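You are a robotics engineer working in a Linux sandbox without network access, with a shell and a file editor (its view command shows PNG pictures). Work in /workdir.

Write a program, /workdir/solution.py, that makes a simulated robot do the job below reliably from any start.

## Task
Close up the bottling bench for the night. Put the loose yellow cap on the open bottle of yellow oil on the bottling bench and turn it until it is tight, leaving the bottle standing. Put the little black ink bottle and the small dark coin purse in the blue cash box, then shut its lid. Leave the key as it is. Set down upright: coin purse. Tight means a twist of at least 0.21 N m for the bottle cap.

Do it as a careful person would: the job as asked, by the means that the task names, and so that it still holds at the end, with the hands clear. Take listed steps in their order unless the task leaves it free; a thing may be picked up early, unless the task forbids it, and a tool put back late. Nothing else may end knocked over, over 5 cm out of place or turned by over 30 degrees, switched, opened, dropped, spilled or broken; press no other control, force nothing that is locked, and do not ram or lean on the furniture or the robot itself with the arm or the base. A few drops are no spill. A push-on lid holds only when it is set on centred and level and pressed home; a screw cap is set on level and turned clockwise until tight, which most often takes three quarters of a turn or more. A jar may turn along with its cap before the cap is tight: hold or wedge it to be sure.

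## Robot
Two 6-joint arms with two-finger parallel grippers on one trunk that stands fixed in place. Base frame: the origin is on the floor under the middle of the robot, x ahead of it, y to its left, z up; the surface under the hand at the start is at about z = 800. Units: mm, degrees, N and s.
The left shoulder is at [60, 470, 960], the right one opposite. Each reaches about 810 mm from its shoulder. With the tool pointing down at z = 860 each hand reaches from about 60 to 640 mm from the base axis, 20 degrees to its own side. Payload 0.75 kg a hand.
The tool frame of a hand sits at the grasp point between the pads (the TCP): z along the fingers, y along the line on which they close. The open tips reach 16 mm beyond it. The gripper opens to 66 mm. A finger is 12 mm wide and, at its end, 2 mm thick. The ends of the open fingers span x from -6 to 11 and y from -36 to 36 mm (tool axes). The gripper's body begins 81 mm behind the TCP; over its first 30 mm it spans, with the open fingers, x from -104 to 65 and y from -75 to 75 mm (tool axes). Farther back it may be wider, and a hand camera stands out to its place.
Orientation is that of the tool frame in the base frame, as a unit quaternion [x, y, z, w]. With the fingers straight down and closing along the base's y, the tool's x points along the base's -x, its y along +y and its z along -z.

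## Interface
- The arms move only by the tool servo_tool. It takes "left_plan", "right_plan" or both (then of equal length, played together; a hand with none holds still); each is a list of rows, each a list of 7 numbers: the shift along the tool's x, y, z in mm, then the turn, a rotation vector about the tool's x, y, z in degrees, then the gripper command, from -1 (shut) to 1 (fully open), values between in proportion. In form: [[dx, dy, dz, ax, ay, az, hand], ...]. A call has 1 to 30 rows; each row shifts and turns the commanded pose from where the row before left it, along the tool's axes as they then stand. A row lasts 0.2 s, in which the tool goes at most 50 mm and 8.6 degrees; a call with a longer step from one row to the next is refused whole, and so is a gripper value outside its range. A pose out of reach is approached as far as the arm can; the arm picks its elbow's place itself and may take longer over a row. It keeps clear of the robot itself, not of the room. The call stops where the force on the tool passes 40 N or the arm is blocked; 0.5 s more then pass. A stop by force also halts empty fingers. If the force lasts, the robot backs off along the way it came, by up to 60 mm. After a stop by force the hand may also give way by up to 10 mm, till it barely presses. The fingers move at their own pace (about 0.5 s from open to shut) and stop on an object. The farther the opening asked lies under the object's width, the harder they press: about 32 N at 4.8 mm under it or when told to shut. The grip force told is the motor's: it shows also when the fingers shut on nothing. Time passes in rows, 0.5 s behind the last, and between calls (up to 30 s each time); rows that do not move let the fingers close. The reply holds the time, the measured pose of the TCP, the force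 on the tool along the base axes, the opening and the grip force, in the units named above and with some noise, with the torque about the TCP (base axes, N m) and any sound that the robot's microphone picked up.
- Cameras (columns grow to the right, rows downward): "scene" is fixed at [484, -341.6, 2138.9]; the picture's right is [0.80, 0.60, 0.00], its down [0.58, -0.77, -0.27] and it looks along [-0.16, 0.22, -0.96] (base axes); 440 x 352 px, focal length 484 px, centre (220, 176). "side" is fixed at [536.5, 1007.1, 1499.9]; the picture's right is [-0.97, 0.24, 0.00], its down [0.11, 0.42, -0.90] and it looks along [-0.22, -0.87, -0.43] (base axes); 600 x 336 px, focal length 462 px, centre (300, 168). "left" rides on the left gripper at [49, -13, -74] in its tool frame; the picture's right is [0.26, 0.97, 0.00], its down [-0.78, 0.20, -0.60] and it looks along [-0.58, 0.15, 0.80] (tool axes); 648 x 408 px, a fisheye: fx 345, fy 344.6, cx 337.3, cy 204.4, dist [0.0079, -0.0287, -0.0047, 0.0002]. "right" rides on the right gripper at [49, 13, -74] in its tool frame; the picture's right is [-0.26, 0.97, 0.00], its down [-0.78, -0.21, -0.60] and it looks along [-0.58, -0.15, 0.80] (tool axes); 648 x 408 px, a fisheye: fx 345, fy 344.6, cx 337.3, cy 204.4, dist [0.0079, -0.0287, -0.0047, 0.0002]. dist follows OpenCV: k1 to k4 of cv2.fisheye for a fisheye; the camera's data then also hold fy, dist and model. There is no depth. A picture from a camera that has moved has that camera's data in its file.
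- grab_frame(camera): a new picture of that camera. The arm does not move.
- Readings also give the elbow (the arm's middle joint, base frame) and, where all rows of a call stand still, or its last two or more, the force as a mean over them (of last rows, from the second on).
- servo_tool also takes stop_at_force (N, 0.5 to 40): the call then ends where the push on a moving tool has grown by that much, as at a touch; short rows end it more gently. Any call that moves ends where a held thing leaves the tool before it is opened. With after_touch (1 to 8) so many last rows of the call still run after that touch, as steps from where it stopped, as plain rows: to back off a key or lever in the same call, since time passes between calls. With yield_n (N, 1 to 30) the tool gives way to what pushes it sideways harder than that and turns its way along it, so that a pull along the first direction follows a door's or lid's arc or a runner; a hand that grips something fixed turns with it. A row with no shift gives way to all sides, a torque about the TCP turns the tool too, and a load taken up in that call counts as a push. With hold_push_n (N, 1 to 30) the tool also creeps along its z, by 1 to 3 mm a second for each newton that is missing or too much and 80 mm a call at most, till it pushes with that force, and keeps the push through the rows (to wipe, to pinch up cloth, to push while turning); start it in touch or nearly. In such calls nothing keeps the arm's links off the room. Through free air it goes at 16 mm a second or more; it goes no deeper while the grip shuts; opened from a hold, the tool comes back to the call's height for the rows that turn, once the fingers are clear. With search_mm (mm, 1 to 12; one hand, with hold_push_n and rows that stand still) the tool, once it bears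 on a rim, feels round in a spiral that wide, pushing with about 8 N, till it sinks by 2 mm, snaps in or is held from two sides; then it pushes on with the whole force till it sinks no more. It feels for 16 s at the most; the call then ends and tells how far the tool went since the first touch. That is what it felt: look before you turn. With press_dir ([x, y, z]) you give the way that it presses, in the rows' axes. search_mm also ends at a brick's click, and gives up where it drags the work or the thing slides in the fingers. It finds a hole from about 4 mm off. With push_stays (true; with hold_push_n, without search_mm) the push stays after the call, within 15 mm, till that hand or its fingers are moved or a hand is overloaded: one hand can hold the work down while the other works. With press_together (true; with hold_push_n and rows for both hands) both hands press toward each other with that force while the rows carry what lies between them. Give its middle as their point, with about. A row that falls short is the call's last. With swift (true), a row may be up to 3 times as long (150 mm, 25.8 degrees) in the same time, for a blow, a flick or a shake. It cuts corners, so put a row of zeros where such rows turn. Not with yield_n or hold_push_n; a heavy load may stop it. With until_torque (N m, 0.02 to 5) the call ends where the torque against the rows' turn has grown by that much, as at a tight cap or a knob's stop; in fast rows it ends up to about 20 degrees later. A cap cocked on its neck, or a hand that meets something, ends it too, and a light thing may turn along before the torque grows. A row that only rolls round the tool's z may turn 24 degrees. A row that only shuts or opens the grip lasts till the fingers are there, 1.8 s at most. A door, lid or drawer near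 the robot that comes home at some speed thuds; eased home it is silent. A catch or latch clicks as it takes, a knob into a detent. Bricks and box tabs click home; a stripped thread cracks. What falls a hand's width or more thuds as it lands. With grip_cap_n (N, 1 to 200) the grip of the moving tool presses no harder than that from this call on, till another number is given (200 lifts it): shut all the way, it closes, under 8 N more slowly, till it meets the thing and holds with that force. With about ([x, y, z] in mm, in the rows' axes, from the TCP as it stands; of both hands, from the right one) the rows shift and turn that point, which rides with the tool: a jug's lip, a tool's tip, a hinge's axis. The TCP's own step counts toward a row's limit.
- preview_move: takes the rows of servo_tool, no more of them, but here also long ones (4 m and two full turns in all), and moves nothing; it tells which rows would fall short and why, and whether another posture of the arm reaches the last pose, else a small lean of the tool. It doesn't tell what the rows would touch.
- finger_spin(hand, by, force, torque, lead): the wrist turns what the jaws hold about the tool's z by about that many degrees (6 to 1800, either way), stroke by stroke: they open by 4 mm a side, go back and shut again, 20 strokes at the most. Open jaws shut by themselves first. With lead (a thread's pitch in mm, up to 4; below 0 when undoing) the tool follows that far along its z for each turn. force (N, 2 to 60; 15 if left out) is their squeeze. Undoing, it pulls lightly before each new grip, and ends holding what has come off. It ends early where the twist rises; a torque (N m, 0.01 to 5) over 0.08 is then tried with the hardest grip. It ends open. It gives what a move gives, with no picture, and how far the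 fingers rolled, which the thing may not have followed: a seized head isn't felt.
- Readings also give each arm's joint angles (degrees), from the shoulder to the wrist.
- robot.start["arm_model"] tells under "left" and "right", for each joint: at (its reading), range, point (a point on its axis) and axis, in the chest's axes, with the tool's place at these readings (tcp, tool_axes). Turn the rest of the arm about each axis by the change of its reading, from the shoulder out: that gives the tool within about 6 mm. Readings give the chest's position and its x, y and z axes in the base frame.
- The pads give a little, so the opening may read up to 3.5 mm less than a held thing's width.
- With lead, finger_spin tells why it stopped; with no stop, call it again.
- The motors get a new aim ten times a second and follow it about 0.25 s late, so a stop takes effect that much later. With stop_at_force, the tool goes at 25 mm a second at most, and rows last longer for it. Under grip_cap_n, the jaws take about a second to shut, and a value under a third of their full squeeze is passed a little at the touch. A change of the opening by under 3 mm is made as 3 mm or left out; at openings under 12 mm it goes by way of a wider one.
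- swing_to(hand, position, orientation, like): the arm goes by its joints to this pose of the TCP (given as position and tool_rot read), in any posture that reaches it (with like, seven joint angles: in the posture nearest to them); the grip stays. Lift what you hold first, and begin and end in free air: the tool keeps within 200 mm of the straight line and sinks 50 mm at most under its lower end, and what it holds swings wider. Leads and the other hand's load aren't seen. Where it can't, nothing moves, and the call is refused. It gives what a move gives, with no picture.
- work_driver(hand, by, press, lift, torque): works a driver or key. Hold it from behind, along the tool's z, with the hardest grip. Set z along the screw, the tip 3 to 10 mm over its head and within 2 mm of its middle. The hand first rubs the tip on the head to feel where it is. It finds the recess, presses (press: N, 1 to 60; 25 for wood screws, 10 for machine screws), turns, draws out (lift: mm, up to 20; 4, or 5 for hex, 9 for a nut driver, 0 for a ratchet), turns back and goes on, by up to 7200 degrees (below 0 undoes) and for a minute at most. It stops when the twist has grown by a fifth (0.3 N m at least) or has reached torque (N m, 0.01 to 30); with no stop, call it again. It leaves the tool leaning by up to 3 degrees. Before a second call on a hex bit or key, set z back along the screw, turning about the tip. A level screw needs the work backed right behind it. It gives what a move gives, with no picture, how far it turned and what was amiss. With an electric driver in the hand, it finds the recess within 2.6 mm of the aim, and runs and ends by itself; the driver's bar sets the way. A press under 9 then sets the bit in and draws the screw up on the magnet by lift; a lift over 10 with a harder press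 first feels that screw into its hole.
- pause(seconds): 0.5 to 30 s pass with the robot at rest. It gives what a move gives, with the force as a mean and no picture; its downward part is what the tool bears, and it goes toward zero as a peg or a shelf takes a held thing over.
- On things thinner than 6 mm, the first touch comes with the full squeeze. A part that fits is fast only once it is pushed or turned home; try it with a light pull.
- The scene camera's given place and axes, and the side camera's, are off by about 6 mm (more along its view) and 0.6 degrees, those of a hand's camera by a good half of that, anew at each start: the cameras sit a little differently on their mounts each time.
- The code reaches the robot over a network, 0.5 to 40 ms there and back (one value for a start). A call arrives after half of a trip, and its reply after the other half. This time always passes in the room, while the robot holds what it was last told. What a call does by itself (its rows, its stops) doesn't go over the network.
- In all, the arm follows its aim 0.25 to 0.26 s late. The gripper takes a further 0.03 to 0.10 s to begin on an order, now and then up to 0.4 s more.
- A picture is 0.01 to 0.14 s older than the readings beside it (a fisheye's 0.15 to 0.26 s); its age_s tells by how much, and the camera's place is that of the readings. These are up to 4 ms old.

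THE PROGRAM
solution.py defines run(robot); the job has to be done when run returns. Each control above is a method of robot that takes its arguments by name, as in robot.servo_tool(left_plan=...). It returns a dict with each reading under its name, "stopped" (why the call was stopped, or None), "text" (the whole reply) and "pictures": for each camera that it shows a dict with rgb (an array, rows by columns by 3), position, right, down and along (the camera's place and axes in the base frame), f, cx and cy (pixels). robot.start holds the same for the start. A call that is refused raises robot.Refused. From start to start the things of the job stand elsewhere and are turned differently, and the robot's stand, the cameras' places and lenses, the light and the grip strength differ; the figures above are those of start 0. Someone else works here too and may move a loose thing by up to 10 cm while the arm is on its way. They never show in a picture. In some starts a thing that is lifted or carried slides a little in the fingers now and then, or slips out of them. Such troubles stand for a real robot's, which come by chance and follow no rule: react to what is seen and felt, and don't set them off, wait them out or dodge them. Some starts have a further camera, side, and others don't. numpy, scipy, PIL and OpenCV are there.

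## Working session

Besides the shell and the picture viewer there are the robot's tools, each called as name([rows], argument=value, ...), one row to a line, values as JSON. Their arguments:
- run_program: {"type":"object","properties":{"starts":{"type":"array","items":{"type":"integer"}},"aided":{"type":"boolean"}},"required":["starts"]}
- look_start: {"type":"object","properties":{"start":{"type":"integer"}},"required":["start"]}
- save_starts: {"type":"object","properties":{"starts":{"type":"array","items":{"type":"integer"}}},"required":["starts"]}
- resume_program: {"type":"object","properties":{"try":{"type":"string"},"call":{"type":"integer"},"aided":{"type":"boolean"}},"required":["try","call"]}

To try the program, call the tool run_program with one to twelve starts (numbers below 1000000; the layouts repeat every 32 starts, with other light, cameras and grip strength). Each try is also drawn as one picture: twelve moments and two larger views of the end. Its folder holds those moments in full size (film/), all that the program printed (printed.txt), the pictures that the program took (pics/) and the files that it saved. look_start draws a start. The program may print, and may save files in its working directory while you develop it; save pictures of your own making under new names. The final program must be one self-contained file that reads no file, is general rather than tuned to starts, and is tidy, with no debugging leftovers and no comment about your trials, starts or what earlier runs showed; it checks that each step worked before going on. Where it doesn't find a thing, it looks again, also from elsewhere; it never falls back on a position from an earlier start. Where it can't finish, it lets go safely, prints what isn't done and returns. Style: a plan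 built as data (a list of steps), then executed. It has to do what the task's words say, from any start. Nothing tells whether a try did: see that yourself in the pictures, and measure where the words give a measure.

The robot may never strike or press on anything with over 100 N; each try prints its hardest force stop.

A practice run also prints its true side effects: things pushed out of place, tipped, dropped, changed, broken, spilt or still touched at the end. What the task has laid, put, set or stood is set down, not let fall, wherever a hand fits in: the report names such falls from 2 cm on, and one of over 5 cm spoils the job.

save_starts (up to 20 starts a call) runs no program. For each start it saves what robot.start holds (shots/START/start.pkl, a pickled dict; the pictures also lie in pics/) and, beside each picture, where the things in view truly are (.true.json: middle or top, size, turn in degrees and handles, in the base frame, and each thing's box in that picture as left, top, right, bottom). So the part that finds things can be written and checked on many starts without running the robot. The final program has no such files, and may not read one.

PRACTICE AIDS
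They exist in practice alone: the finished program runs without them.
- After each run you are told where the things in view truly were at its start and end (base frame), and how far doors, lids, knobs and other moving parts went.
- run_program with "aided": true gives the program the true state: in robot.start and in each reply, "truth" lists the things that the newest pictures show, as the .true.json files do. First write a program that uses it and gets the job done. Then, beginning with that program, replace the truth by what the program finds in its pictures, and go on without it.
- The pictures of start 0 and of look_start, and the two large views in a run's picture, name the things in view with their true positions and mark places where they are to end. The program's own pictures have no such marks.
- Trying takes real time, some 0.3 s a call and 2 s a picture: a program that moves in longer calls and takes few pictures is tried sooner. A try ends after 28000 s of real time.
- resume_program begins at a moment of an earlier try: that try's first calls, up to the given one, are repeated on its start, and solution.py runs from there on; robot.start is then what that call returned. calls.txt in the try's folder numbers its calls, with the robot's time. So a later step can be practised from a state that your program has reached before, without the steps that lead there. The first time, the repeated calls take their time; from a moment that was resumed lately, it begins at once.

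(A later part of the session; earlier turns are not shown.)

```bash
cd /workdir; grep -n "STEP\|##\|saved" runs/040_start147/log.txt; awk '/saved 229/,/STEP stow ink bottle coin purse XX/' runs/040_start147/log.txt | grep -v "^  fit" | cut -c1-200 | head -110
```

```text
2:STEP survey 
34:  saved 39
35:STEP fetch_bottle 
36:  saved 39
37:STEP seat_cap 
132:  saved 107
133:STEP tighten_cap 
254:  saved 229
255:STEP return_bottle 
256:  saved 229
257:STEP open_lid 
295:  saved 267
296:STEP stow ink bottle coin purse 
336:## Trying to stow the ink: stopped in row 7 (left hand): the held thing left the tool; the commanded pose is now the measured one.
373:  saved 336
374:STEP stow ink bottle coin purse 
378:## Trying to stow the ink: no room to take the ink bottle.
410:  saved 375
411:STEP stow ink bottle coin purse 
415:## Trying to stow the ink: no room to take the ink bottle.
447:  saved 414
448:STEP stow ink bottle coin purse 
452:## Trying to stow the ink: no room to take the ink bottle.
484:  saved 453
485:STEP stow coin purse 
564:  saved 512
565:STEP empty_hands 
566:## Not done: stow the ink; shut the lid.
  saved 229
STEP return_bottle 
  saved 229
STEP open_lid 
  opt take the lid [   1.73    0.1  -105.79   87.52   89.83   28.69   29.4 ] [16. 27. 35. 16. 27. 33. 16. 27. 32. 16. 27. 31. 77. 30. 30.]
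230 r move_to/sweep [ 251.7 -504.5 1159.2] lag [ 4 -4 -1] J6 -13 F [9 0 7] Tz -0.04 w 45.4 
231 l swing_lid/grip [ 248.2  503.9 1160. ] lag [ 3  1 -1] J6 -10 F [ 0 -1  0] Tz 0.03 w 65.9 
232 l move_to/sweep [ 373.8   73.7 1061.7] lag [3 1 3] J6 39 F [-14  18  -9] Tz -0.04 w 65.9 
233 l swing_lid/glide [ 373.6   70.9 1055.7] lag [ 4 -2  6] J6 39 F [ 6 -5  7] Tz -0.08 w 65.9 
234 l swing_lid/glide [ 372.9   71.5 1047.3] lag [ 4 -3  1] J6 39 F [ 9 -9  7] Tz 0.01 w 65.9 
235 l swing_lid/glide [ 373.2   70.6 1038.1] lag [ 5 -3 -4] J6 39 F [ 11 -14   8] Tz -0.06 w 65.9 
236 l swing_lid/glide [ 372.1   69.2 1031.2] lag [ 5 -3 -9] J6 39 F [ 16 -18   6] Tz -0.1 w 65.9 
237 l swing_lid/glide [ 372.1   67.6 1025.8] lag [  5  -4 -11] J6 39 F [ 17 -18   6] Tz -0.06 w 65.9 
238 l swing_lid/glide [ 372.3   67.9 1022.6] lag [  5  -4 -10] J6 39 F [ 16 -17   7] Tz -0.01 w 65.9 
239 l swing_lid/glide [ 371.4   66.6 1015. ] lag [ 5 -4 -9] J6 39 F [ 15 -16   7] Tz -0.05 w 65.9 
240 l swing_lid/glide [ 370.3   65.3 1009. ] lag [ 4 -4 -3] J6 39 F [10 -9  5] Tz -0.06 w 65.9 
241 l open_lid/swing_lid [ 372.1   72.8 1007.5] lag [  4  -4 -11] J6 37 F [ 15 -18   4] Tz -0.02 w 65.9 
242 l open_lid/swing_lid [ 373.    80.2 1008.8] lag [  3  -4 -11] J6 35 F [ 15 -16   5] Tz -0.06 w 65.9 
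243 l open_lid/swing_lid [ 375.    86.6 1009.2] lag [  4  -4 -10] J6 32 F [ 16 -15   4] Tz -0.07 w 65.9 
244 l open_lid/swing_lid [ 376.3   94.3 1009.6] lag [  5  -3 -10] J6 30 F [ 15 -14   4] Tz -0.14 w 65.9 
245 l open_lid/swing_lid [ 377.5  100.5 1008.9] lag [ 6 -4 -9] J6 26 F [ 16 -13   3] Tz -0.15 w 65.9 
246 l open_lid/swing_lid [ 377.2  108.  1007.1] lag [ 5 -4 -9] J6 23 F [ 15 -12   3] Tz -0.15 w 65.9 
247 l open_lid/swing_lid [ 378.1  115.6 1005.6] lag [ 4 -3 -9] J6 20 F [ 15 -10   2] Tz -0.16 w 65.9 
248 l open_lid/swing_lid [ 381.4  122.2 1005.2] lag [ 6 -3 -9] J6 16 F [ 15 -10   2] Tz -0.15 w 65.9 
249 l open_lid/swing_lid [ 380.4  128.8 1003.1] lag [ 5 -3 -8] J6 12 F [14 -9  0] Tz -0.2 w 65.9 
250 l open_lid/swing_lid [ 380.6  133.4 1001.8] lag [ 4 -5 -7] J6 8 F [ 16 -10   2] Tz -0.22 w 65.9 
251 l open_lid/swing_lid [383.3 143.3 997.8] lag [ 4 -3 -8] J6 4 F [14 -9  1] Tz -0.19 w 65.9 
252 l open_lid/glide [ 382.7  147.  1002.2] lag [ 3 -4 -9] J6 4 F [ 4 -5 -7] Tz 0.23 w 65.9 
253 l open_lid/glide [ 384.   151.4 1006.6] lag [  2  -4 -12] J6 4 F [ 0 -1 -9] Tz 0.22 w 65.9 
254 l open_lid/glide [ 386.4  157.4 1013.2] lag [  3  -3 -12] J6 4 F [ -1  -1 -10] Tz 0.25 w 65.9 
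255 l open_lid/glide [ 386.   159.4 1019.7] lag [  3  -4 -11] J6 5 F [ 0 -1 -9] Tz 0.22 w 65.9 
256 l open_lid/glide [ 385.5  165.  1023.8] lag [  2  -3 -12] J6 4 F [ 0 -1 -9] Tz 0.26 w 65.9 
257 l open_lid/glide [ 388.6  168.9 1028.6] lag [  3  -3 -13] J6 4 F [ 0 -2 -9] Tz 0.17 w 65.9 
258 l open_lid/glide [ 388.4  172.3 1036.7] lag [  4  -4 -11] J6 4 F [ 2 -2 -7] Tz 0.18 w 65.9 
259 l open_lid/glide [ 388.6  178.  1041.2] lag [  4  -3 -10] J6 5 F [ 0 -1 -8] Tz 0.2 w 65.9 
260 l move_to/sweep [ 253.3  499.4 1157.1] lag [ 6 -1 -3] J6 -10 F [10  1  7] Tz 0.04 w 65.9 
261 r move_to/sweep [ 400.6 -332.4 1098.9] lag [-3 -4  2] J6 -70 F [-12  -4  -5] Tz -0.01 w 45.4 
263 r move_to/sweep [ 251.3 -504.9 1160.3] lag [ 4 -5  0] J6 -13 F [10  0  7] Tz -0.02 w 45.4 
264 l move_to/sweep [ 404.1  328.2 1098.8] lag [1 0 2] J6 -68 F [-13   6  -9] Tz 0.06 w 65.9 
266 l move_to/sweep [ 254.8  502.1 1157.1] lag [ 8  2 -3] J6 -10 F [10  0  8] Tz 0.01 w 65.9 
  refine cash box [461.48 -13.98 800.  ] 104.53 0.65
  saved 267
STEP stow ink bottle coin purse 
  opt take the coin purse [-68.23   0.72  -0.01  31.04 -67.09  20.66 -33.3 ] [21. 23. 46. 44.]
  opt take the ink bottle [ 8.85 20.6   0.   19.69 -0.15  6.83  7.93] [22. 22. 22. 24. 34.]
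268 l pick/grip [ 253.6  502.2 1156.7] lag [ 6  2 -4] J6 -10 F [10  1  9] Tz 0.03 w 41.0 
269 l move_to/sweep [547.4 240.2 887.4] lag [-1 -3  3] J6 12 F [-16   9   1] Tz 0.02 w 41.0 
270 l pick/move_to [550.4 237.6 882.2] lag [ 5 -5  7] J6 13 F [ 4 -1  5] Tz 0.03 w 41.0 
271 l pick/move_to [547.7 232.1 874.8] lag [ 4 -5  7] J6 14 F [ 4 -1  6] Tz 0.04 w 41.0 
  refine ink bottle [552.44 230.88 800.  ] 0.0 0.13
273 l pick/glide [547.6 231.8 869. ] lag [ 4 -6  8] J6 13 F [ 3 -2  5] Tz 0.03 w 41.0 
274 l pick/glide [548.7 231.1 861.7] lag [ 4 -6  7] J6 14 F [2 0 5] Tz 0.04 w 41.0 
275 l pick/glide [549.  231.2 854.2] lag [ 3 -7  6] J6 14 F [-2  1  5] Tz 0.06 w 41.0 
276 l pick/glide [550.2 230.7 849.4] lag [ 4 -8  7] J6 14 F [ 4 -3  6] Tz -0.03 w 41.0 
277 l pick/glide [550.7 230.4 842.9] lag [ 4 -9  7] J6 14 F [ 1 -2  6] Tz 0.03 w 41.0 
278 l pick/glide [551.4 230.8 836.5] lag [ 4 -9  8] J6 13 F [ 4 -2  5] Tz 0.01 w 41.0 
279 l pick/glide [551.1 231.8 832.8] lag [ 4 -8  7] J6 13 F [ 3 -2  5] Tz 0.03 w 41.0 
280 l pick/glide [551.5 232.8 829.9] lag [ 4 -7  7] J6 15 F [ 3 -1  5] Tz 0.07 w 41.0 
  refine ink bottle [553.83 231.   800.  ] 0.0 0.19
282 l pick/settle [550.5 232.2 827.1] lag [ 2 -6  4] J6 14 F [-12   6   4] Tz -0.03 w 41.0 
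283 l pick/settle [549.9 231.1 826.7] lag [-1 -6  1] J6 13 F [-15   6   2] Tz -0.01 w 41.0 
284 l pick/settle [553.4 231.4 830.4] lag [ 0 -6  1] J6 13 F [-16   8   2] Tz -0.1 w 41.0 
285 l pick/grip [553.8 231.9 830.5] lag [ 0 -5  1] J6 14 F [-14   6   2] Tz 0.02 w 25.3 
286 l pick/glide [553.3 232.7 831.5] lag [ -2  -4 -15] J6 14 F [-5  4 -6] Tz 0.01 w 25.3 
287 l pick/glide [553.9 231.8 839.7] lag [ -2  -4 -21] J6 13 F [ -2   1 -10] Tz 0.0 w 25.3 
288 l pick/glide [555.1 231.6 852.4] lag [  0  -5 -18] J6 13 F [15 -9 -5] Tz 0.01 w 25.3 
289 l pick/glide [553.2 232.1 855.3] lag [ -1  -4 -19] J6 13 F [11 -6 -7] Tz -0.01 w 25.3 
290 l pick/glide [552.2 233.1 860.3] lag [ -2  -3 -21] J6 13 F [-2  1 -9] Tz 0.04 w 25.3 
291 l pick/glide [554.  233.4 868.9] lag [ -2  -2 -21] J6 13 F [-1  1 -9] Tz 0.01 w 25.3 
292 l pick/glide [553.9 232.5 874.8] lag [ -2  -2 -22] J6 13 F [-1  2 -9] Tz 0.01 w 25.3 
  held [ 6.94  0.26 13.95] [-19.66  -0.09 -53.82]
  opt put the ink bottle down [-3.66 -8.32 -0.25] [22. 20. 22.]
294 l move_to/sweep [565.4 204.8 939.2] lag [0 0 0] J6 16 F [ 9 -6  2] Tz -0.07 w 0.0  stopped in row 7 (left hand): the held thing left the tool; the commanded pose is now the measured one
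## Trying to stow the ink: stopped in row 7 (left hand): the held thing left the tool; the commanded pose is now the measured one.
295 r recover/relax [ 254.6 -508.5 1158.7] lag [ 2 -3 -1] J6 -15 F [-6  3 -6] Tz -0.01 w 45.4 
296 l recover/relax [564.3 204.8 939.4] lag [-2  0 -6] J6 16 F [ 4 -2  0] Tz -0.09 w 0.0 
297 l recover/grip [564.4 204.9 939.4] lag [-2  0 -6] J6 16 F [ 6 -3  0] Tz -0.02 w 14.1 
298 l move_to/sweep [ 515.   232.  1087.1] lag [  3  -1 -14] J6 19 F [ 1  1 -9] Tz 0.0 w 14.1 
299 l move_to/sweep [ 246.6  500.4 1162.4] lag [-1  0  2] J6 -10 F [10  0  9] Tz 0.01 w 14.1 
301 r round/grip [ 255.1 -508.7 1158.6] lag [ 3 -4 -1] J6 -15 F [-6  4 -9] Tz -0.02 w 65.9 
302 r move_to/sweep [ 259.1 -441.3 1151.4] lag [ 2 -5  2] J6 -6 F [ 4 -1  6] Tz 0.06 w 65.9 
304 r move_to/sweep [ 355.4 -302.6 1115.3] lag [ 1 -5  2] J6 63 F [-7 -4 -4] Tz 0.07 w 65.9 
306 r move_to/sweep [ 470.1 -325.1 1113.7] lag [ 2 -1  4] J6 13 F [-19  -5 -13] Tz -0.06 w 65.9 
308 r move_to/sweep [ 417.4 -407.1 1113.2] lag [ 7  0 -6] J6 -64 F [16  4  8] Tz 0.01 w 65.9 
310 r move_to/sweep [ 341.  -310.3 1112.8] lag [ 6 -3 -4] J6 -50 F [13  5  9] Tz 0.07 w 65.9 
312 r move_to/sweep [ 320.7 -225.4 1129.6] lag [-1 -3  1] J6 29 F [-4 -5 -5] Tz 0.06 w 65.9 
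314 r move_to/sweep [ 246.  -175.3 1134.3] lag [ 3  0 -5] J6 81 F [ 9 11  7] Tz 0.07 w 65.9 
316 r move_to/sweep [ 249.8 -293.2 1145.9] lag [ 2 -3 -2] J6 16 F [5 7 5] Tz -0.08 w 65.9 
318 r move_to/sweep [ 257.1 -506.6 1161.6] lag [10 -7  1] J6 -14 F [10  0  8] Tz -0.05 w 65.9 
319 l round/grip [ 246.6  500.4 1162.4] lag [-1  0  2] J6 -10 F [ 1 -1  1] Tz 0.03 w 65.6 
320 l move_to/sweep [ 260.1  437.3 1152.9] lag [-5  1  5] J6 -3 F [0 1 6] Tz -0.06 w 65.6 
322 l move_to/sweep [ 341.3  313.1 1112.8] lag [-5  3  4] J6 78 F [-10   7  -8] Tz 0.0 w 65.6 
324 l move_to/sweep [ 453.5  333.2 1115.2] lag [-4  1  4] J6 15 F [-18   6 -13] Tz 0.03 w 65.6 
326 l move_to/sweep [ 420.8  411.  1117.5] lag [ 2  1 -4] J6 -62 F [18 -2 10] Tz 0.01 w 65.6 
328 l move_to/sweep [ 340.9  314.9 1116.3] lag [ 2  1 -3] J6 -42 F [13 -6  9] Tz -0.01 w 65.6 
330 l move_to/sweep [ 316.4  220.2 1136.3] lag [-3  2  2] J6 46 F [-10  11 -12] Tz -0.06 w 65.6 
332 l move_to/sweep [ 244.9  171.4 1138.6] lag [-1 -2 -5] J6 83 F [ 10 -14   9] Tz -0.02 w 65.6 
334 l move_to/sweep [ 249.2  300.5 1144.9] lag [ 1 -3  1] J6 1 F [ 9 -8  7] Tz 0.1 w 65.6 
336 l move_to/sweep [ 245.2  501.5 1161.6] lag [-2  2  1] J6 -10 F [10  0  8] Tz 0.01 w 65.6 
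  refine cash box [462.04 -13.92 800.  ] 104.7 0.61
  refine cash box [463.97 -14.13 800.  ] -10.51 0.32
  refine cash box [462.03 -13.92 800.  ] 104.7 0.61
  refine oil bottle [ 457.04 -200.07  800.  ] 147.04 0.56
  refine bottle cap [ 457.24 -197.77 1011.28] 0.0 0.77
  refine bottle cap [ 455.11 -199.37 1015.  ] 0.0 0.54
  refine capped bottle [688.97 422.65 800.  ] 0.0 0.6
  refine coin purse [507.42 328.82 800.  ] 0.0 0.72
  refine ink bottle [543.11 229.8  800.  ] 0.0 0.04
  search ink bottle [584.18 155.7  800.  ] 0 0 0.0 0.17
  search ink bottle [580.4  162.86 813.  ] 21 90 0.0 0.36
```

View /workdir/runs/040_start147/film.png

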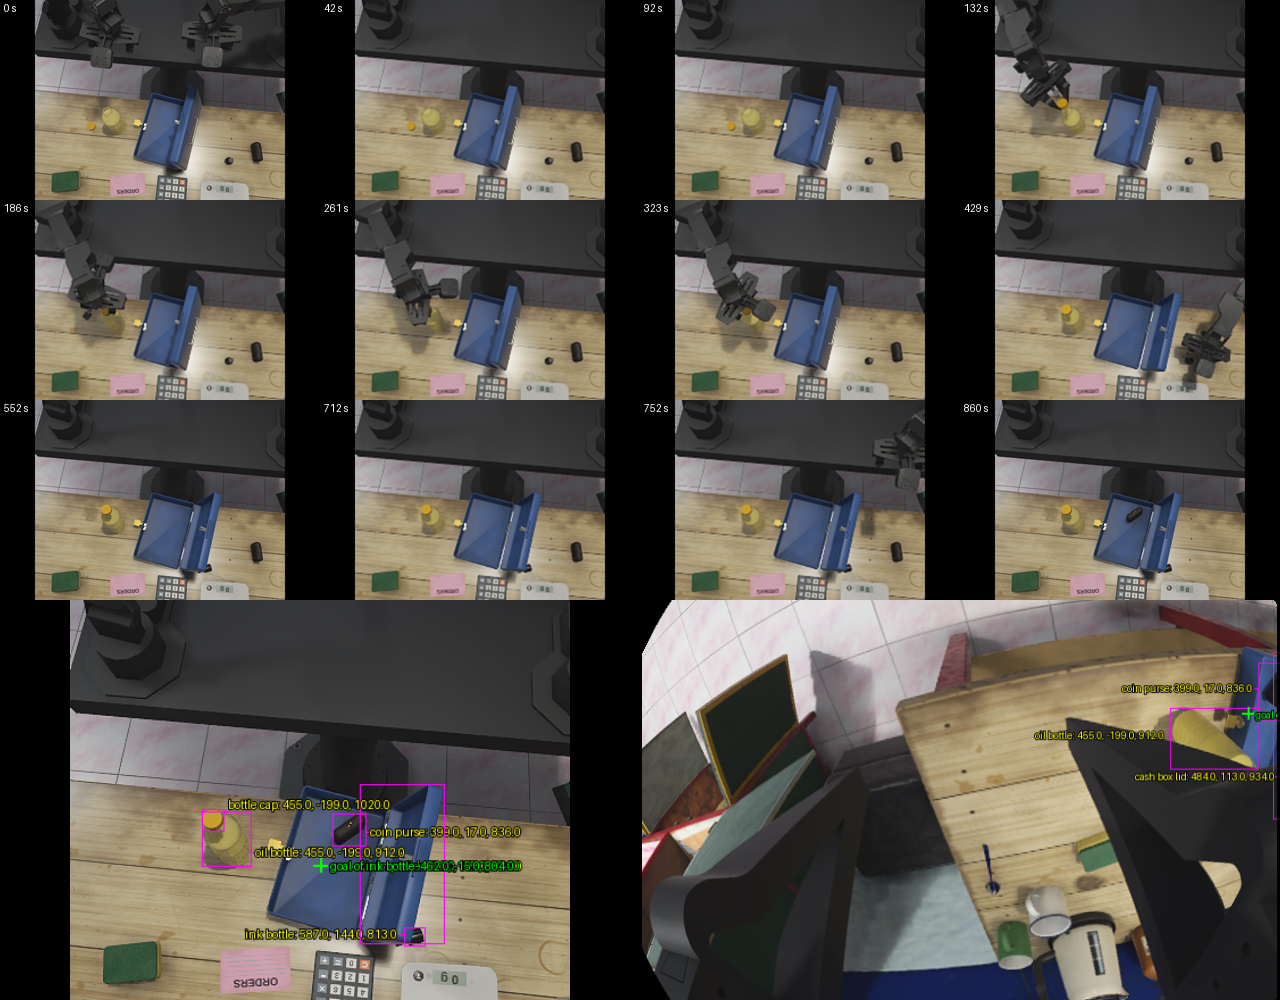

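```bash
cd /workdir; cat parts/p5_arm.py parts/p7_plan.py
```

```text
# ---------------------------------------------------------------- arms

PINCH = np.array([2.5, 0.0, 10.0])      # the middle of the pads' ends, in the tool frame
WIDE_OPEN = 66.0
CUBE = lattice(*[[-1, 0, 1]] * 3)
MARGIN = 22.0                           # room kept around the arm in free moves
TOUCH = 4.0                             # force beyond friction from which the tool counts as borne
STIFFNESS = np.array([2500, 2300, 3200, np.inf, np.inf, np.inf])    # of the joints that press, in N mm a degree
# Balls (x, y, z, radius) that hold one finger, y counted from its pad, and the rest of the hand.
FINGER_BALLS = np.array([[3, 2, 12, 5.5], [2, 5, 2, 8.5], [-5, 9, -13, 10], [6, 9, -13, 10], [-10, 14, -33, 13],
                         [9, 14, -33, 13], [-10, 19, -58, 19], [10, 19, -58, 19]])
HAND_BALLS = np.array([[x, y, -96, 21] for x in (-14, 14) for y in (-58, -29, 0, 29, 58)]
                      + [[-85, 0, -110, 35], [-50, 0, -122, 25], [47, 0, -88, 28], [0, 0, -128, 38], [0, 0, -165, 33]])
# Balls on the forearm: share of the way from wrist to elbow, inward shift along the wrist's axis, radius.
FOREARM_BALLS = np.array([[share, 0, 30] for share in np.arange(0, 0.85, 0.08)] + [[0.27, 22, 28], [0.92, 0, 45]])


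class Arm:
    """Moves one arm by its joint angles, clear of given solids, and knows what it holds."""

    def __init__(self, robot, side):
        self.robot, self.side, self.reply = robot, side, robot.start
        self.chain = Chain(robot.start, side)
        self.aim, self.opening = self.joints(), WIDE_OPEN
        self.play = np.zeros(6)     # where each joint stands in its band of friction, from -1 to 1
        self.held = None            # the thing in the fingers, posed in the tool's frame
        self.random = np.random.default_rng(0)

    def reading(self, name):
        return np.array(self.reply[f"{self.side}_{name}"], float)

    def read_pose(self):
        return Pose(self.reading("position"), Rotation.from_quat(self.reading("tool_rot")).as_matrix())

    def joints(self):
        return self.chain.inverse(*self.read_pose())[0]

    def tool(self):
        return self.chain.true_tool(self.joints())

    def load(self):
        """The held thing, posed in the room."""
        return self.held.at(self.tool() @ self.held.pose)

    def levers(self):
        """For each joint, its torque per force on the tool."""
        axes, points = self.chain.forward(self.joints())[2:]
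        return np.cross(axes, points[4] - points)

    def borne(self):
        """The upward force on the tool beyond friction, reckoned at the shoulder, where friction shows least."""
        lever, friction = self.levers()[1], (self.chain.softness(self.joints())[1] * STIFFNESS)[1]
        return lever @ self.reading("ft_force") / lever[2] - friction / abs(lever[2])

    def heading(self, point):
        return bearing(point - self.chain.shoulder)

    def look(self):
        view = View(self.robot.grab_frame(camera=self.side)["pictures"][self.side])
        view.ride_on(self.chain, self.read_pose(), self.reading("grip_width"))
        return view

    def balls(self, joints, held, opening):
        """Centres and radii of balls that hold the arm and its load at these true joint angles; the hand's come first."""
        position, axes, joint_axes, points = self.chain.forward(joints)
        balls = [HAND_BALLS] + [(FINGER_BALLS + [0, opening / 2, 0, 0]) * [1, side, 1, 1] for side in (-1, 1)]
        if held:
            middle, *_, half, _ = held.bulk()[0]
            centres = held.pose.outward(middle + CUBE * (half - half.min()))
            balls.append(np.column_stack([centres, np.full(len(centres), half.min())]))
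        balls = np.vstack(balls)
        centres = np.vstack([position + balls[:, :3] @ axes.T, (points[1] + 2 * points[2]) / 3,
                             points[4] + FOREARM_BALLS[:, :2] @ [points[2] - points[4], -np.sign(points[0, 1]) * joint_axes[4]]])
        return centres + self.chain.error[Chain.BASE], np.r_[balls[:, 3], 45, FOREARM_BALLS[:, 2]]

    def clearance(self, joints, solids, held, opening):
        """Least distance of the arm and its load from the solids, and of the hand's body from the bench."""
        centres, radii = self.balls(joints, held, opening)
        return min((distances(centres, solids) - radii).min(), (centres[:, 2] - radii)[:len(HAND_BALLS)].min() - BENCH_Z - 10)

    def reach(self, pose):
        """The true joint angles for a pose, and how far it lies within the arm's reach and limits."""
        joints, spare = self.chain.inverse(pose.place - self.chain.error[Chain.BASE], pose.axes)
        motors = joints - self.chain.error[Chain.OFFSET]
        slack = min(*(motors - self.chain.limits[:, 0]), *(self.chain.limits[:, 1] - motors), motors[2] - 20, motors[4] - 12)
        return joints, min(2 * (spare - 4), 14 + spare / 4, 3 * (slack - 3))

    def room(self, pose, solids, held=None, opening=0.0):
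        """The lesser of reach and clearance at a pose."""
        joints, spare = self.reach(pose)
        return min(spare, self.clearance(joints, solids, held, opening))

    def span(self, first, last):
        """A measure in mm of the way between two sets of joint angles."""
        marks = [Pose(*self.chain.forward(joints)[:2]).outward([[0, 0, 30], [-110, 0, -110], [0, 0, -200]])
                 for joints in (first, last)]
        return norm(marks[0] - marks[1]).mean() + 0.5 * abs(first - last).max()

    def route(self, goal, solids):
        """A short, clear way from the present true joint angles to the goal's, with up to two stops between."""
        nodes, opening = [self.reach(self.tool())[0], goal], self.reading("grip_width")
        solids = np.array(solids + [block([200, -900, 0], [1000, 900, BENCH_Z + 15])])

        def tool(joints):
            return Pose(*self.chain.forward(joints)[:2])

        ends = [(tool(node).place, self.clearance(node, solids, self.held, opening)) for node in nodes]

        def is_clear(joints):
            place = tool(joints).place
            needed = min(MARGIN, *(room - 3 + 0.1 * norm(place - end) for end, room in ends))
            return self.clearance(joints, solids, self.held, opening) >= needed

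        @functools.lru_cache(None)
        def length(edge):
            return self.span(*(nodes[k] for k in edge)) + 20

        @functools.lru_cache(None)
        def is_open(edge):
            return all(map(is_clear, self.random.permutation(np.linspace(*(nodes[k] for k in edge), int(length(edge) / 8)))))

        for batch in range(10):
            firsts = [k for k in range(2, len(nodes)) if is_open((0, k))]
            lasts = [k for k in range(2, len(nodes)) if is_open((k, 1))]
            ways = [(0, 1)] + [tuple(dict.fromkeys((0, first, last, 1))) for first in firsts for last in lasts]
            for edges in sorted((list(zip(way, way[1:])) for way in ways), key=lambda edges: sum(map(length, edges))):
                if all(map(is_open, edges)):
                    return [(nodes[first], nodes[last]) for first, last in edges]
            for _ in range(150):
                share, size = np.clip(self.random.uniform(-0.4, 1.4), 0, 1), self.random.uniform(0.1, 1 + 0.15 * batch)
                pose = tool(nodes[0] + share * (goal - nodes[0]))
                outward = towards(self.heading(pose.place) - 90) * self.random.uniform(-10, 60)
                pose = pose.turned(size * (outward + self.random.normal(0, 12, 3)), pose.place)
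                joints, spare = self.reach(pose.shifted(size * self.random.normal(150 * UP, 70)))
                if spare > 5 and tool(joints).place[0] > 230 and is_clear(joints):
                    nodes.append(joints)
        raise Failed(f"the {self.side} arm has no clear way")

    def follow(self, path, retries=2):
        """Send the motors' aim through these joint angles, one a row, and come to rest.

        With the elbow nearly straight, the joints' friction alone can read as the force limit; such a stop is retried.
        """
        path = [*path, path[-1]]
        for first in range(0, len(path), 30):
            aims, joints = [self.aim] + path[first:first + 30], self.joints()
            poses = [Pose(*self.chain.forward(aim)[:2]) for aim in aims]
            steps = [before.inverse() @ after for before, after in zip(poses, poses[1:])]
            rows = [np.r_[step.place, rotvec(step.axes), 2 * self.opening / WIDE_OPEN - 1].tolist() for step in steps]
            try:
                self.reply, self.aim = self.robot.servo_tool(**{f"{self.side}_plan": rows}), aims[-1]
            except self.robot.Refused as refusal:
                raise Failed(str(refusal)) from refusal
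            moved = self.joints() - joints
            sag, friction = self.chain.softness(joints)
            strain = (aims[-1] - aims[0] - moved) / friction
            self.play = np.clip(self.play + strain + 2 * (moved - np.clip(moved, -0.25, 0.25)), -1, 1)
            if self.reply["stopped"]:
                self.aim, self.play = self.joints(), -sag / friction
                if not retries or self.aim[2] > 55 or "force" not in self.reply["stopped"]:
                    raise Failed(self.reply["stopped"])
                rest = path[norm(path[:-1] - self.aim).argmin():-1]
                return self.follow([*np.linspace(self.aim, rest[0], 5)[1:-1], *rest], retries - 1)
            if self.held and self.reading("grip_width") < 0.4 * self.held.width:
                lost, self.held = self.held, None
                raise Failed(f"the {lost.name} has left the fingers")

    def sweep(self, goal, pace=1.0):
        """Go straight to these joint angles, starting and ending softly."""
        way = np.linspace(self.joints(), goal, 9)
        poses = [Pose(*self.chain.forward(joints)[:2]) for joints in way]
        rows = 8 * max(max(norm(after.place - before.place) / 46, norm(rotvec(before.axes.T @ after.axes)) / 8)
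                       for before, after in zip(poses, poses[1:])) / pace
        times = np.linspace(0, 1, int(rows) + 5)[1:-1]
        speeds = np.minimum(np.minimum(times, 1 - times) * (len(times) + 1) / 3, 1)
        sense = np.tanh((goal - way[0]) / 0.3)
        first, last = (joints + sag + sense * friction for joints in way[::8] for sag, friction in [self.chain.softness(joints)])
        self.follow([(self.aim + first) / 2, *(first + np.outer(np.cumsum(speeds) / speeds.sum(), last - first))])

    def step(self, goal):
        """Shift each motor's aim by what its joint lacks to these angles, and by most of its play if it turns back."""
        lack = np.clip(goal - self.joints(), -8, 8)
        slack = (np.sign(lack) - self.play) * self.chain.softness(goal)[1] * np.clip(abs(lack) - 0.1, 0, 0.8)
        self.ease_to(self.aim + slack + lack, self.aim + slack)

    def ease_to(self, aim, first=None):
        """Bring the motors' aim a short way, through a first one if given."""
        first = self.aim if first is None else first
        self.follow(np.linspace(first, aim, 3 + int(abs(aim - first) @ [1, 1, 0.7, 0.5, 0.5, 0.5] / 4))[1:])

    def move_to(self, pose, solids):
        """Go to a pose around the solids: in sweeps where there is room, else in small steps."""
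        goal, spare = self.reach(pose)
        if spare < 0:
            raise Failed(f"the {self.side} arm does not reach {np.round(pose.place)}")
        opening = self.reading("grip_width")
        for first, last in self.route(goal, solids):
            way = np.linspace(first, last, int(self.span(first, last) / 8) + 2)[1:]
            for tight, run in itertools.groupby(way, lambda joints: self.clearance(joints, solids, self.held, opening) < 16):
                motors = [joints - self.chain.offsets(joints) for joints in run]
                for angles in motors if tight else []:
                    self.step(angles)
                if not tight:
                    self.sweep(motors[-1], 0.6 if self.held else 1.0)

    def nudge(self, pose):
        """One step toward a pose, but not down against what bears the tool; gives what the tool then lacks."""
        rise = max(self.tool().place[2] - pose.place[2], 0) if self.borne() > TOUCH else 0
        self.step(self.chain.motor_angles(*pose.shifted(UP * rise)))
        return pose.place - self.tool().place

    def settle(self, pose, within):
        """Work against the joints' friction till the tool is this near a pose, or just clear of what bears it there."""
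        goal = pose
        for _ in range(12):
            if self.borne() > TOUCH:
                self.relax()
                goal = pose.shifted(UP * max(self.tool().place[2] + 1 - pose.place[2], 0))
            if norm((goal.place - self.tool().place) * [1, 1, 0.5]) > within:
                self.nudge(goal)
        gap = norm(pose.place - self.tool().place)
        if gap > within + 4.5:
            raise Failed(f"the {self.side} hand stays {gap:.0f} mm off its aim")

    def glide(self, goal, step=7.0):
        """Go along a line in steps, each of which makes up for what the last one lacked."""
        start = self.tool()
        count = int(max(norm(goal.place - start.place) / step, norm(rotvec(start.axes.T @ goal.axes)) / 4)) + 1
        for share in np.linspace(0, 1, count + 1)[1:]:
            if norm(self.nudge(start.toward(goal, share))) > step + 9:
                raise Failed(f"something holds the {self.side} hand back")

    def lower(self, pose, depth):
        """Go down through a pose till the tool is borne or this far below it; gives its height over the pose."""
        for height in np.arange(self.tool().place[2] - pose.place[2] - 1.5, -depth - 1, -1.5):
            if -self.nudge(pose.shifted(UP * height))[2] > 8 or self.borne() > TOUCH:
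                break
        self.relax()
        return self.tool().place[2] - pose.place[2]

    def relax(self):
        """Stay in place, pressing on nothing."""
        self.ease_to(self.joints() + self.chain.softness(self.joints())[0])
        self.play[:] = 0

    def push(self, force, gain):
        """The change of aim that goes this share of the way to pressing straight down with a force."""
        return gain * self.levers() @ (self.reading("ft_force") - UP * force) / STIFFNESS

    def grip(self, opening):
        self.opening = min(opening, WIDE_OPEN)
        self.follow([self.aim])


# ---------------------------------------------------------------- the plan

# A step needs the results of some earlier ones; those do nothing while their result still holds.
Step = namedtuple("Step", "name action arguments needs", defaults=((), ()))
SURVEY = Step("find the things", Job.survey)
FETCH = Step("bring the bottle in reach", Job.fetch_bottle)
SEAT = Step("set the cap on", Job.seat_cap, needs=[FETCH])
TIGHTEN = Step("tighten the cap", Job.tighten_cap, needs=[SEAT])
RETURN = Step("put the bottle back", Job.return_bottle)
CLEAR = Step("clear the way into the box", Job.open_lid)
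INK = Step("stow the ink", Job.stow, (Ink, Purse))
PURSE = Step("stow the purse", Job.stow, (Purse,))
SHUT = Step("shut the lid", Job.shut_lid, needs=[INK, PURSE])
LEAVE = Step("draw the hands back", Job.empty_hands)
PLAN = [SURVEY, FETCH, SEAT, TIGHTEN, RETURN, CLEAR, INK, PURSE, SHUT, LEAVE]
ATTEMPTS = 4


def carry_out(job, step):
    """Try a step, and after each mishap look around and try again; tells whether it worked."""
    for _ in range(ATTEMPTS):
        try:
            if job.in_doubt:
                job.recover()
                for earlier in step.needs:
                    earlier.action(job, *earlier.arguments)
            job.in_doubt = False
            step.action(job, *step.arguments)
            return True
        except Failed as mishap:
            job.in_doubt = True
            print(f"Trying to {step.name}: {mishap}.")
    return False


def run(robot):
    job, undone = Job(robot), []
    for step in PLAN:
        if any(earlier in undone for earlier in step.needs) or not carry_out(job, step):
            undone.append(step)
            carry_out(job, LEAVE)
    print("Not done: " + "; ".join(step.name for step in undone) + "." if undone else "The bench is closed up.")
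```

```bash
cd /workdir; cat parts/p4_outline.py; cat runs/040_start147/printed.txt | tail -8
```

```text
# ---------------------------------------------------------------- things

def rings(*circles, count=40):
    """Points on level circles, each given as (radius, height)."""
    angles = np.linspace(0, 2 * np.pi, count, endpoint=False)
    return np.vstack([np.column_stack([r * np.cos(angles), r * np.sin(angles), np.full(count, z)]) for r, z in circles])


def rounded_box(low, high, radius):
    """Points on the corners of a box with rounded edges."""
    spokes = lattice([0, 1], [0, 1], [0, 1])[1:]
    middle, half = (np.array(high) + low) / 2, (np.array(high) - low) / 2
    corner = half - radius + radius * spokes / norm(spokes)[:, None]
    return np.vstack([middle + corner * signs for signs in lattice([-1, 1], [-1, 1], [-1, 1])])


def block(low, high, radius=0.0):
    """A solid to keep clear of, a box with its upright edges rounded: rows of middle, axes, half sizes and radius."""
    return np.vstack([(np.array(high) + low) / 2, np.eye(3), (np.array(high) - low) / 2, [radius, radius, 0]])


def column(radius, low, high):
    return block([-radius, -radius, low], [radius, radius, high], radius)


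def posed(solids, pose):
    solids = np.array(solids)
    solids[:, 0], solids[:, 1:4] = pose.outward(solids[:, 0]), pose.axes @ solids[:, 1:4]
    return list(solids)


def distances(points, solids):
    """Distance of each point from the nearest solid; negative inside."""
    solids = np.asarray(solids)
    beyond = abs((points - solids[:, :1]) @ solids[:, 1:4]) - solids[:, 4:5] + solids[:, 5:]

    def joined(first, second):
        return np.hypot(np.maximum(first, 0), np.maximum(second, 0)) + np.minimum(np.maximum(first, second), 0)

    return joined(joined(beyond[..., 0], beyond[..., 1]) - solids[:, 5:, 0], beyond[..., 2]).min(0)


class Thing:
    """A thing's shape about the middle of its foot, and its pose.

    Subclasses give the convex parts that show its colour and the solids to keep clear of.
    """

    name = colour = None
    period = 0          # turn about the vertical after which it looks the same; 0 if it is round
    state = 0.0         # a measure that changes its shape, where it has one
    falls = ()          # turns by which it can come to lie after a fall
    grip_span = 0.0     # how far along its x from the middle it may be gripped
    pivoting = 1.0      # how far it is taken to turn between the pads; large only where its outline shows that

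    def __init__(self, pose=standing(0, 0, 0)):
        self.pose = pose

    def at(self, pose=None, state=None):
        other = copy.copy(self)
        other.pose, other.state = pose or self.pose, self.state if state is None else state
        return other

    def varied(self, values, frame=np.eye(3)):
        """A copy shifted and turned about its middle, along a frame's axes, and with its state changed."""
        return self.at(self.pose.turned(frame @ values[3:6], self.middle()).shifted(frame @ values[:3]), self.state + values[6])

    def rested(self, height=BENCH_Z):
        return self.at(self.pose.shifted(UP * (height - np.vstack([self.pose.place, *self.parts()])[:, 2].min())))

    def lies(self):
        """Whether it is on its side."""
        return abs(tilt(self.pose.axes) - 90) < 45

    def middle(self):
        return self.pose.outward(self.shape()[0].mean(0))

    def parts(self):
        return [self.pose.outward(part) for part in self.shape()]

    def core(self, share):
        """Points inside, this share of the way from each part's middle to its surface."""
        return np.vstack([part.mean(0) + share * (part[::5] - part.mean(0)) for part in self.parts()])

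    def solids(self):
        return posed(self.bulk(), self.pose)


class Cap(Thing):
    name, colour, width, grip_heights, pivoting = "bottle cap", "yellow", 31.0, (8.5, 8.5), 6.0
    falls = ([180, 0, 0], [90, 0, 0])
    SHAPE = [rings((15.5, 0.5), (15.6, 14.5))]

    def shape(self):
        return self.SHAPE

    def bulk(self):
        return [column(15.5, 0, 15)]


class Ink(Thing):
    name, colour, width, grip_heights = "ink bottle", "dark", 26.5, (19, 25)
    falls = ([90, 0, 0],)
    SHAPE = [rings((12.5, 0), (13, 26)), rings((8.7, 24), (8.7, 51))]

    def shape(self):
        return self.SHAPE

    def bulk(self):
        return [column(13.5, 0, 36), column(9, 36, 51)]


class Purse(Thing):
    name, colour, width, grip_heights, grip_span, period = "coin purse", "dark", 26.0, (30, 46), 18, 180
    falls = ([90, 0, 0],)
    SHAPE = [rounded_box([-34.4, -12.5, 0], [34.4, 12.5, 56.5], 9.5)]

    def shape(self):
        return self.SHAPE

    def bulk(self):
        return [block([-35, -13, 0], [35, 13, 65], 5)]


class Bottle(Thing):
    """The oil is what shows; the state is its depth."""

    name, colour, width, grip_heights, state = "oil bottle", "oil", 29.0, (210, 210), 150.0
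    HEIGHT, BY_THE_CAP = 224.0, (220.5, 220.5)

    def seated_cap(self):
        return Cap(self.pose.shifted(UP * (self.HEIGHT - 9)))

    def holds(self, thing):
        return norm(thing.middle() - self.seated_cap().middle()) < 15

    def shape(self):
        return [rings((28, 4), (28, self.state))]

    def bulk(self):
        return [column(31, 0, 185), column(22, 185, 200), column(15, 200, self.HEIGHT)]


class CappedBottle(Cap):
    """Another clear bottle, which shows only by its cap."""

    name, falls = "capped bottle", ()
    SHAPE = [Cap.SHAPE[0] + UP * 212.5]

    def bulk(self):
        return Bottle().bulk() + [column(16, 212, 228)]


class CashBox(Thing):
    """x runs along the hinge and y from the lock to the hinge; the state is the lid's angle."""

    name, colour, period, state = "cash box", "blue", 360, 80.0
    FLOOR, WIDE_OPEN = 4.0, 105.0
    BODY, LID = rounded_box([-125, -82, 0], [125, 82, 55], 1), rounded_box([-125, -170, 0], [125, -2, 29], 5)

    def hinge(self):
        """The lid's frame in that of the box."""
        return Pose(np.array([0.0, 86.0, 55.0]), rot([-self.state, 0, 0]))

    def holds(self, thing):
        return (abs(self.pose.inward(thing.middle())) < [122, 81, 55]).all()

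    def shape(self):
        return [self.BODY, self.hinge().outward(self.LID)]

    def bulk(self):
        def walls(front, back, height):
            return ([block([-125, y, 0], [125, y + 3, height]) for y in (front, back - 3)]
                    + [block([x, front, 0], [x + 3, back, height]) for x in (-125, 122)])

        lock_and_key, top = block([-18, -113, 20], [18, -70, 44]), block([-125, -171, 24], [125, 0, 29])
        hook, handle = block([-8, -168, -21], [8, -152, 24]), block([-50, -110, 29], [50, -60, 38])
        return walls(-84, 84, 55) + [lock_and_key] + posed(walls(-171, 0, 29) + [top, hook, handle], self.hinge())


# ---------------------------------------------------------------- finding things

def colour_mask(view, colour):
    red, blue, bright = view.red, view.blue, view.bright
    if colour == "yellow":
        return (blue < -0.4) & (red > 0.01) & (bright > -1.1)
    if colour == "oil":
        return (blue + 3 * red < -0.17) & (blue < -0.08) & (abs(red) < 0.13) & (bright > -0.9)
    if colour == "blue":
        return (view.cold > 0.12) & (blue > 0.35)
    return (bright < -0.72) & (blue - red < 0.5) & (red > -0.2)


def edge_image(view, colour):
    """An image whose values rise from a thing of this colour to what surrounds it."""
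    red, green, blue = np.moveaxis(view.rgb, 2, 0)
    if colour == "yellow":
        return 60 * np.clip(view.blue - 3 * view.red, -1.1, 0.1)
    if colour == "oil":
        return 180 * np.clip(view.blue + 3 * view.red, -0.6, 0.05)
    if colour == "blue":
        return 1.2 * red - blue
    return np.maximum(green, 2 * blue - red)


def trace_outline(view, parts):
    """Evenly spread spots on the visible outline of convex parts: two corner indices and a share each."""
    points, polygons = np.vstack(parts), [view.polygon(part) for part in parts]
    spacing = max(2.0, sum(cv2.arcLength(polygon, True) for polygon in polygons) / 160)
    spots, offset = [], 0
    for part, own in zip(parts, polygons):
        first = view.hull(part) + offset
        second, offset = np.roll(first, -1), offset + len(part)
        ends = np.r_[0, np.cumsum(norm(view.project(points[second]) - view.project(points[first])) + 1e-6)]
        where = np.interp(np.arange(spacing / 2, ends[-1], spacing), ends, np.arange(len(ends)))
        first, second, share = first[np.int32(where)], second[np.int32(where)], where % 1
        pixels = view.project(points[first] + (points[second] - points[first]) * share[:, None])
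        spots += [spot for *spot, pixel in zip(first, second, share, pixels)
                  if all(cv2.pointPolygonTest(other, tuple(pixel), True) < -2 for other in polygons if other is not own)]
    return [np.array(each) for each in zip(*spots)]


def fit_outline(views, thing, spread, reaches, frame=np.eye(3)):
    """The thing, varied within the spread till its outline lies on the pictures' edges.

    Edges are sought within each reach in turn. Also gives the share of the visible outline that found a sharp edge.
    """
    basis = np.eye(7)[np.flatnonzero(spread)]
    values, support = np.zeros(len(basis)), 0.0
    images = [edge_image(view, thing.colour) for view in views]
    for reach in reaches:
        parts, sightings, credits = thing.varied(values @ basis, frame).parts(), [], []
        points = np.vstack(parts)
        for view, image in zip(views, images):
            outline = trace_outline(view, parts)
            if not outline:
                continue
            first, second, share = outline
            tangents = points[second] - points[first]
            pixels, normals = edge_normals(view, points[first] + tangents * share[:, None], tangents)
            span = np.clip(round(reach * view.focal[0] / norm(points.mean(0) - view.place)), 2, 30)
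            offsets, rises = find_edges(image, pixels, normals, span)
            found = pixels + normals * offsets[:, None]
            visible = view.is_free(pixels) & view.is_free(found - 2 * normals) & view.is_free(found + 2 * normals)
            sharpness = np.clip((rises - 3) / 12, 0, 1)
            weights = visible * sharpness * 2 / max(span, 3)
            sightings.append((view, first, second, share[:, None], found, normals * weights[:, None]))
            credits.append(np.where(visible, np.minimum(1.5 * sharpness, 1), np.nan))
        if not sightings:
            break

        def misfit(guess):
            moved = np.vstack(thing.varied(guess @ basis, frame).parts())
            return np.concatenate([((view.project(moved[a] + (moved[b] - moved[a]) * share) - found) * normals).sum(1)
                                   for view, a, b, share, found, normals in sightings])

        values = robust_fit(misfit, values, basis @ spread, 1.2)[0]
        credits = np.concatenate(credits) * (abs(misfit(values)) < 1)
        support = np.nansum(credits) / max(np.isfinite(credits).sum(), 10)
    return thing.varied(values @ basis, frame), support


def views_of(thing, views, others):
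    """The pictures that show some of a thing, less what other things hide of it."""
    points, shown = np.vstack(thing.parts()), []
    for view in views:
        if view.is_free(view.project(points)).any():
            rays = np.linspace(points[::9], view.place, 60, endpoint=False)[1:].reshape(-1, 3)
            view = view.without([part for other in others if distances(rays, other.solids()).min() < 3
                                 for part in other.parts()])
            shown += [view] if view.is_free(view.project(points)).mean() > 0.15 else []
    return shown


def likeness(views, thing):
    """Up to 1, by how far a thing is seen whole and its colour fills its outline and ends there."""
    contrasts, shares = [0.0], [0.15]
    for view in views:
        inside, coloured = view.silhouette(thing.parts()), colour_mask(view, thing.colour)
        margin = int(np.clip(np.sqrt(inside.sum()) / 4, 2, 12))
        around = cv2.dilate(inside, np.ones((2 * margin + 1,) * 2, np.uint8)) - inside
        filled, spilled = ((coloured * area * view.free).sum() / ((area * view.free).sum() + 3) for area in (inside, around))
        contrasts.append(filled - spilled)
        shares.append(view.is_free(view.project(np.vstack(thing.parts()))).mean())
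    return np.average(contrasts, weights=shares) * max(shares)


def colour_spots(views, thing, near, radius, count):
    """Places within a radius where the pictures agree on a patch of a thing's colour and size."""
    size = np.sqrt(np.prod(np.ptp(np.vstack(thing.parts()), axis=0)[:2]))
    xs, ys = (np.arange(middle - radius, middle + radius, size / 8) for middle in near[:2])
    grid = lattice(xs[(xs > 210) & (xs < 780)], ys, [thing.middle()[2]]).reshape(-1, len(ys), 3)
    votes, voters = 0.0, 1.0
    for view in views:
        seen = view.sample(np.dstack([colour_mask(view, thing.colour) * view.free, view.free]), grid)
        inner, outer = blur(seen, 2.2), blur(seen, 9)
        votes = votes + np.maximum(inner[..., 0] - inner[..., 1] * outer[..., 0] / (outer[..., 1] + 0.01), 0)
        voters = voters + inner[..., 1]
    votes = votes / voters ** 0.7
    peaks = (votes == cv2.dilate(votes, np.ones((9, 9), np.uint8))) & (votes > 0.05)
    return grid[peaks][np.argsort(-votes[peaks])[:count]]


def best_fill(views, thing, spot):
    """The place near a spot, and the turn, at which most of a thing shows its colour."""
    middle, size = thing.middle(), np.ptp(np.vstack(thing.parts()), axis=0)[:2].max()
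    points = np.vstack([thing.core(0.5), thing.core(0.9)])
    period = 360 if thing.lies() else thing.period
    places = spot + lattice(*[np.linspace(-0.4, 0.4, 11) * size] * 2, [0])
    yaws = np.arange(0, max(period, 1), 10)
    trials = np.vstack([places[:, None] + (points - middle) @ rot(UP * yaw).T for yaw in yaws])
    fill = sum(view.sample(blur(np.float32(colour_mask(view, thing.colour) - 0.7) * view.free, 2), trials).sum(1)
               for view in views)
    turn, place = divmod(fill.argmax(), len(places))
    return thing.at(thing.pose.turned(UP * yaws[turn], middle).shifted(places[place] - middle))


def refine(views, thing, others, reach):
    """Fit a resting thing to the pictures; also gives a score, near 1 if it is there and None if it is out of sight.

    The score allows for the box's blue tinting what stands in it, and for glare and shadow spoiling the colours.
    """
    views = views_of(thing, views, others)
    if not views:
        return thing, None
    turns, changes = thing.period or thing.lies(), type(thing).state and len(views) > 1
    spread = [reach, reach, 0, 0, 0, 10 * bool(turns), 10 * bool(changes)]
    thing, support = fit_outline(views, thing, spread, np.geomspace(reach, 2, 4))
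    tinted = any(other.colour == "blue" and other.holds(thing) for other in others)
    return thing, support * max(likeness(views, thing) * (2 if tinted else 1), 0.15)


def search(views, thing, others, near, radius):
    """The best match for a resting thing within a radius, and its score."""
    size = np.ptp(np.vstack(thing.parts()), axis=0)[:2].max()
    spots = colour_spots(views, thing, near, radius, 2 if size > 100 else 16)
    found = [refine(views, best_fill(views, thing, spot), others, 5 + size / 10) for spot in spots]
    taken = [solid for other in others for solid in other.solids()]
    found = [(each, score) for each, score in found if score and not (taken and distances(each.core(0.7), taken).min() < 0)]
    return max(found + [(thing, 0.0)], key=lambda match: match[1])


def find_neck(view, guess):
    """The middle of a bottle's mouth seen from above: the point about which the picture is most ringed."""
    image = np.dstack([2 * view.blue, view.bright])
    spokes = rings(*[(radius, 0) for radius in np.arange(8, 17, 0.3)], count=72).reshape(-1, 72, 3)

    def ringed(centre):
        steps = np.tanh(np.diff(view.sample(image, centre + spokes), axis=0) / 0.04)
        return ((steps * view.sample(view.free, centre + spokes)[1:, :, None]).mean(1) ** 2).sum()

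    for step in (0.7, 0.1):
        guess = max(guess + lattice(*[np.arange(-9, 10) * step] * 2, [0]), key=ringed)
    return guess, ringed(guess)


Trying to stow the ink: stopped in row 7 (left hand): the held thing left the tool; the commanded pose is now the measured one.
Trying to stow the ink: no room to take the ink bottle.
Trying to stow the ink: no room to take the ink bottle.
Trying to stow the ink: no room to take the ink bottle.
Not done: stow the ink; shut the lid.
```

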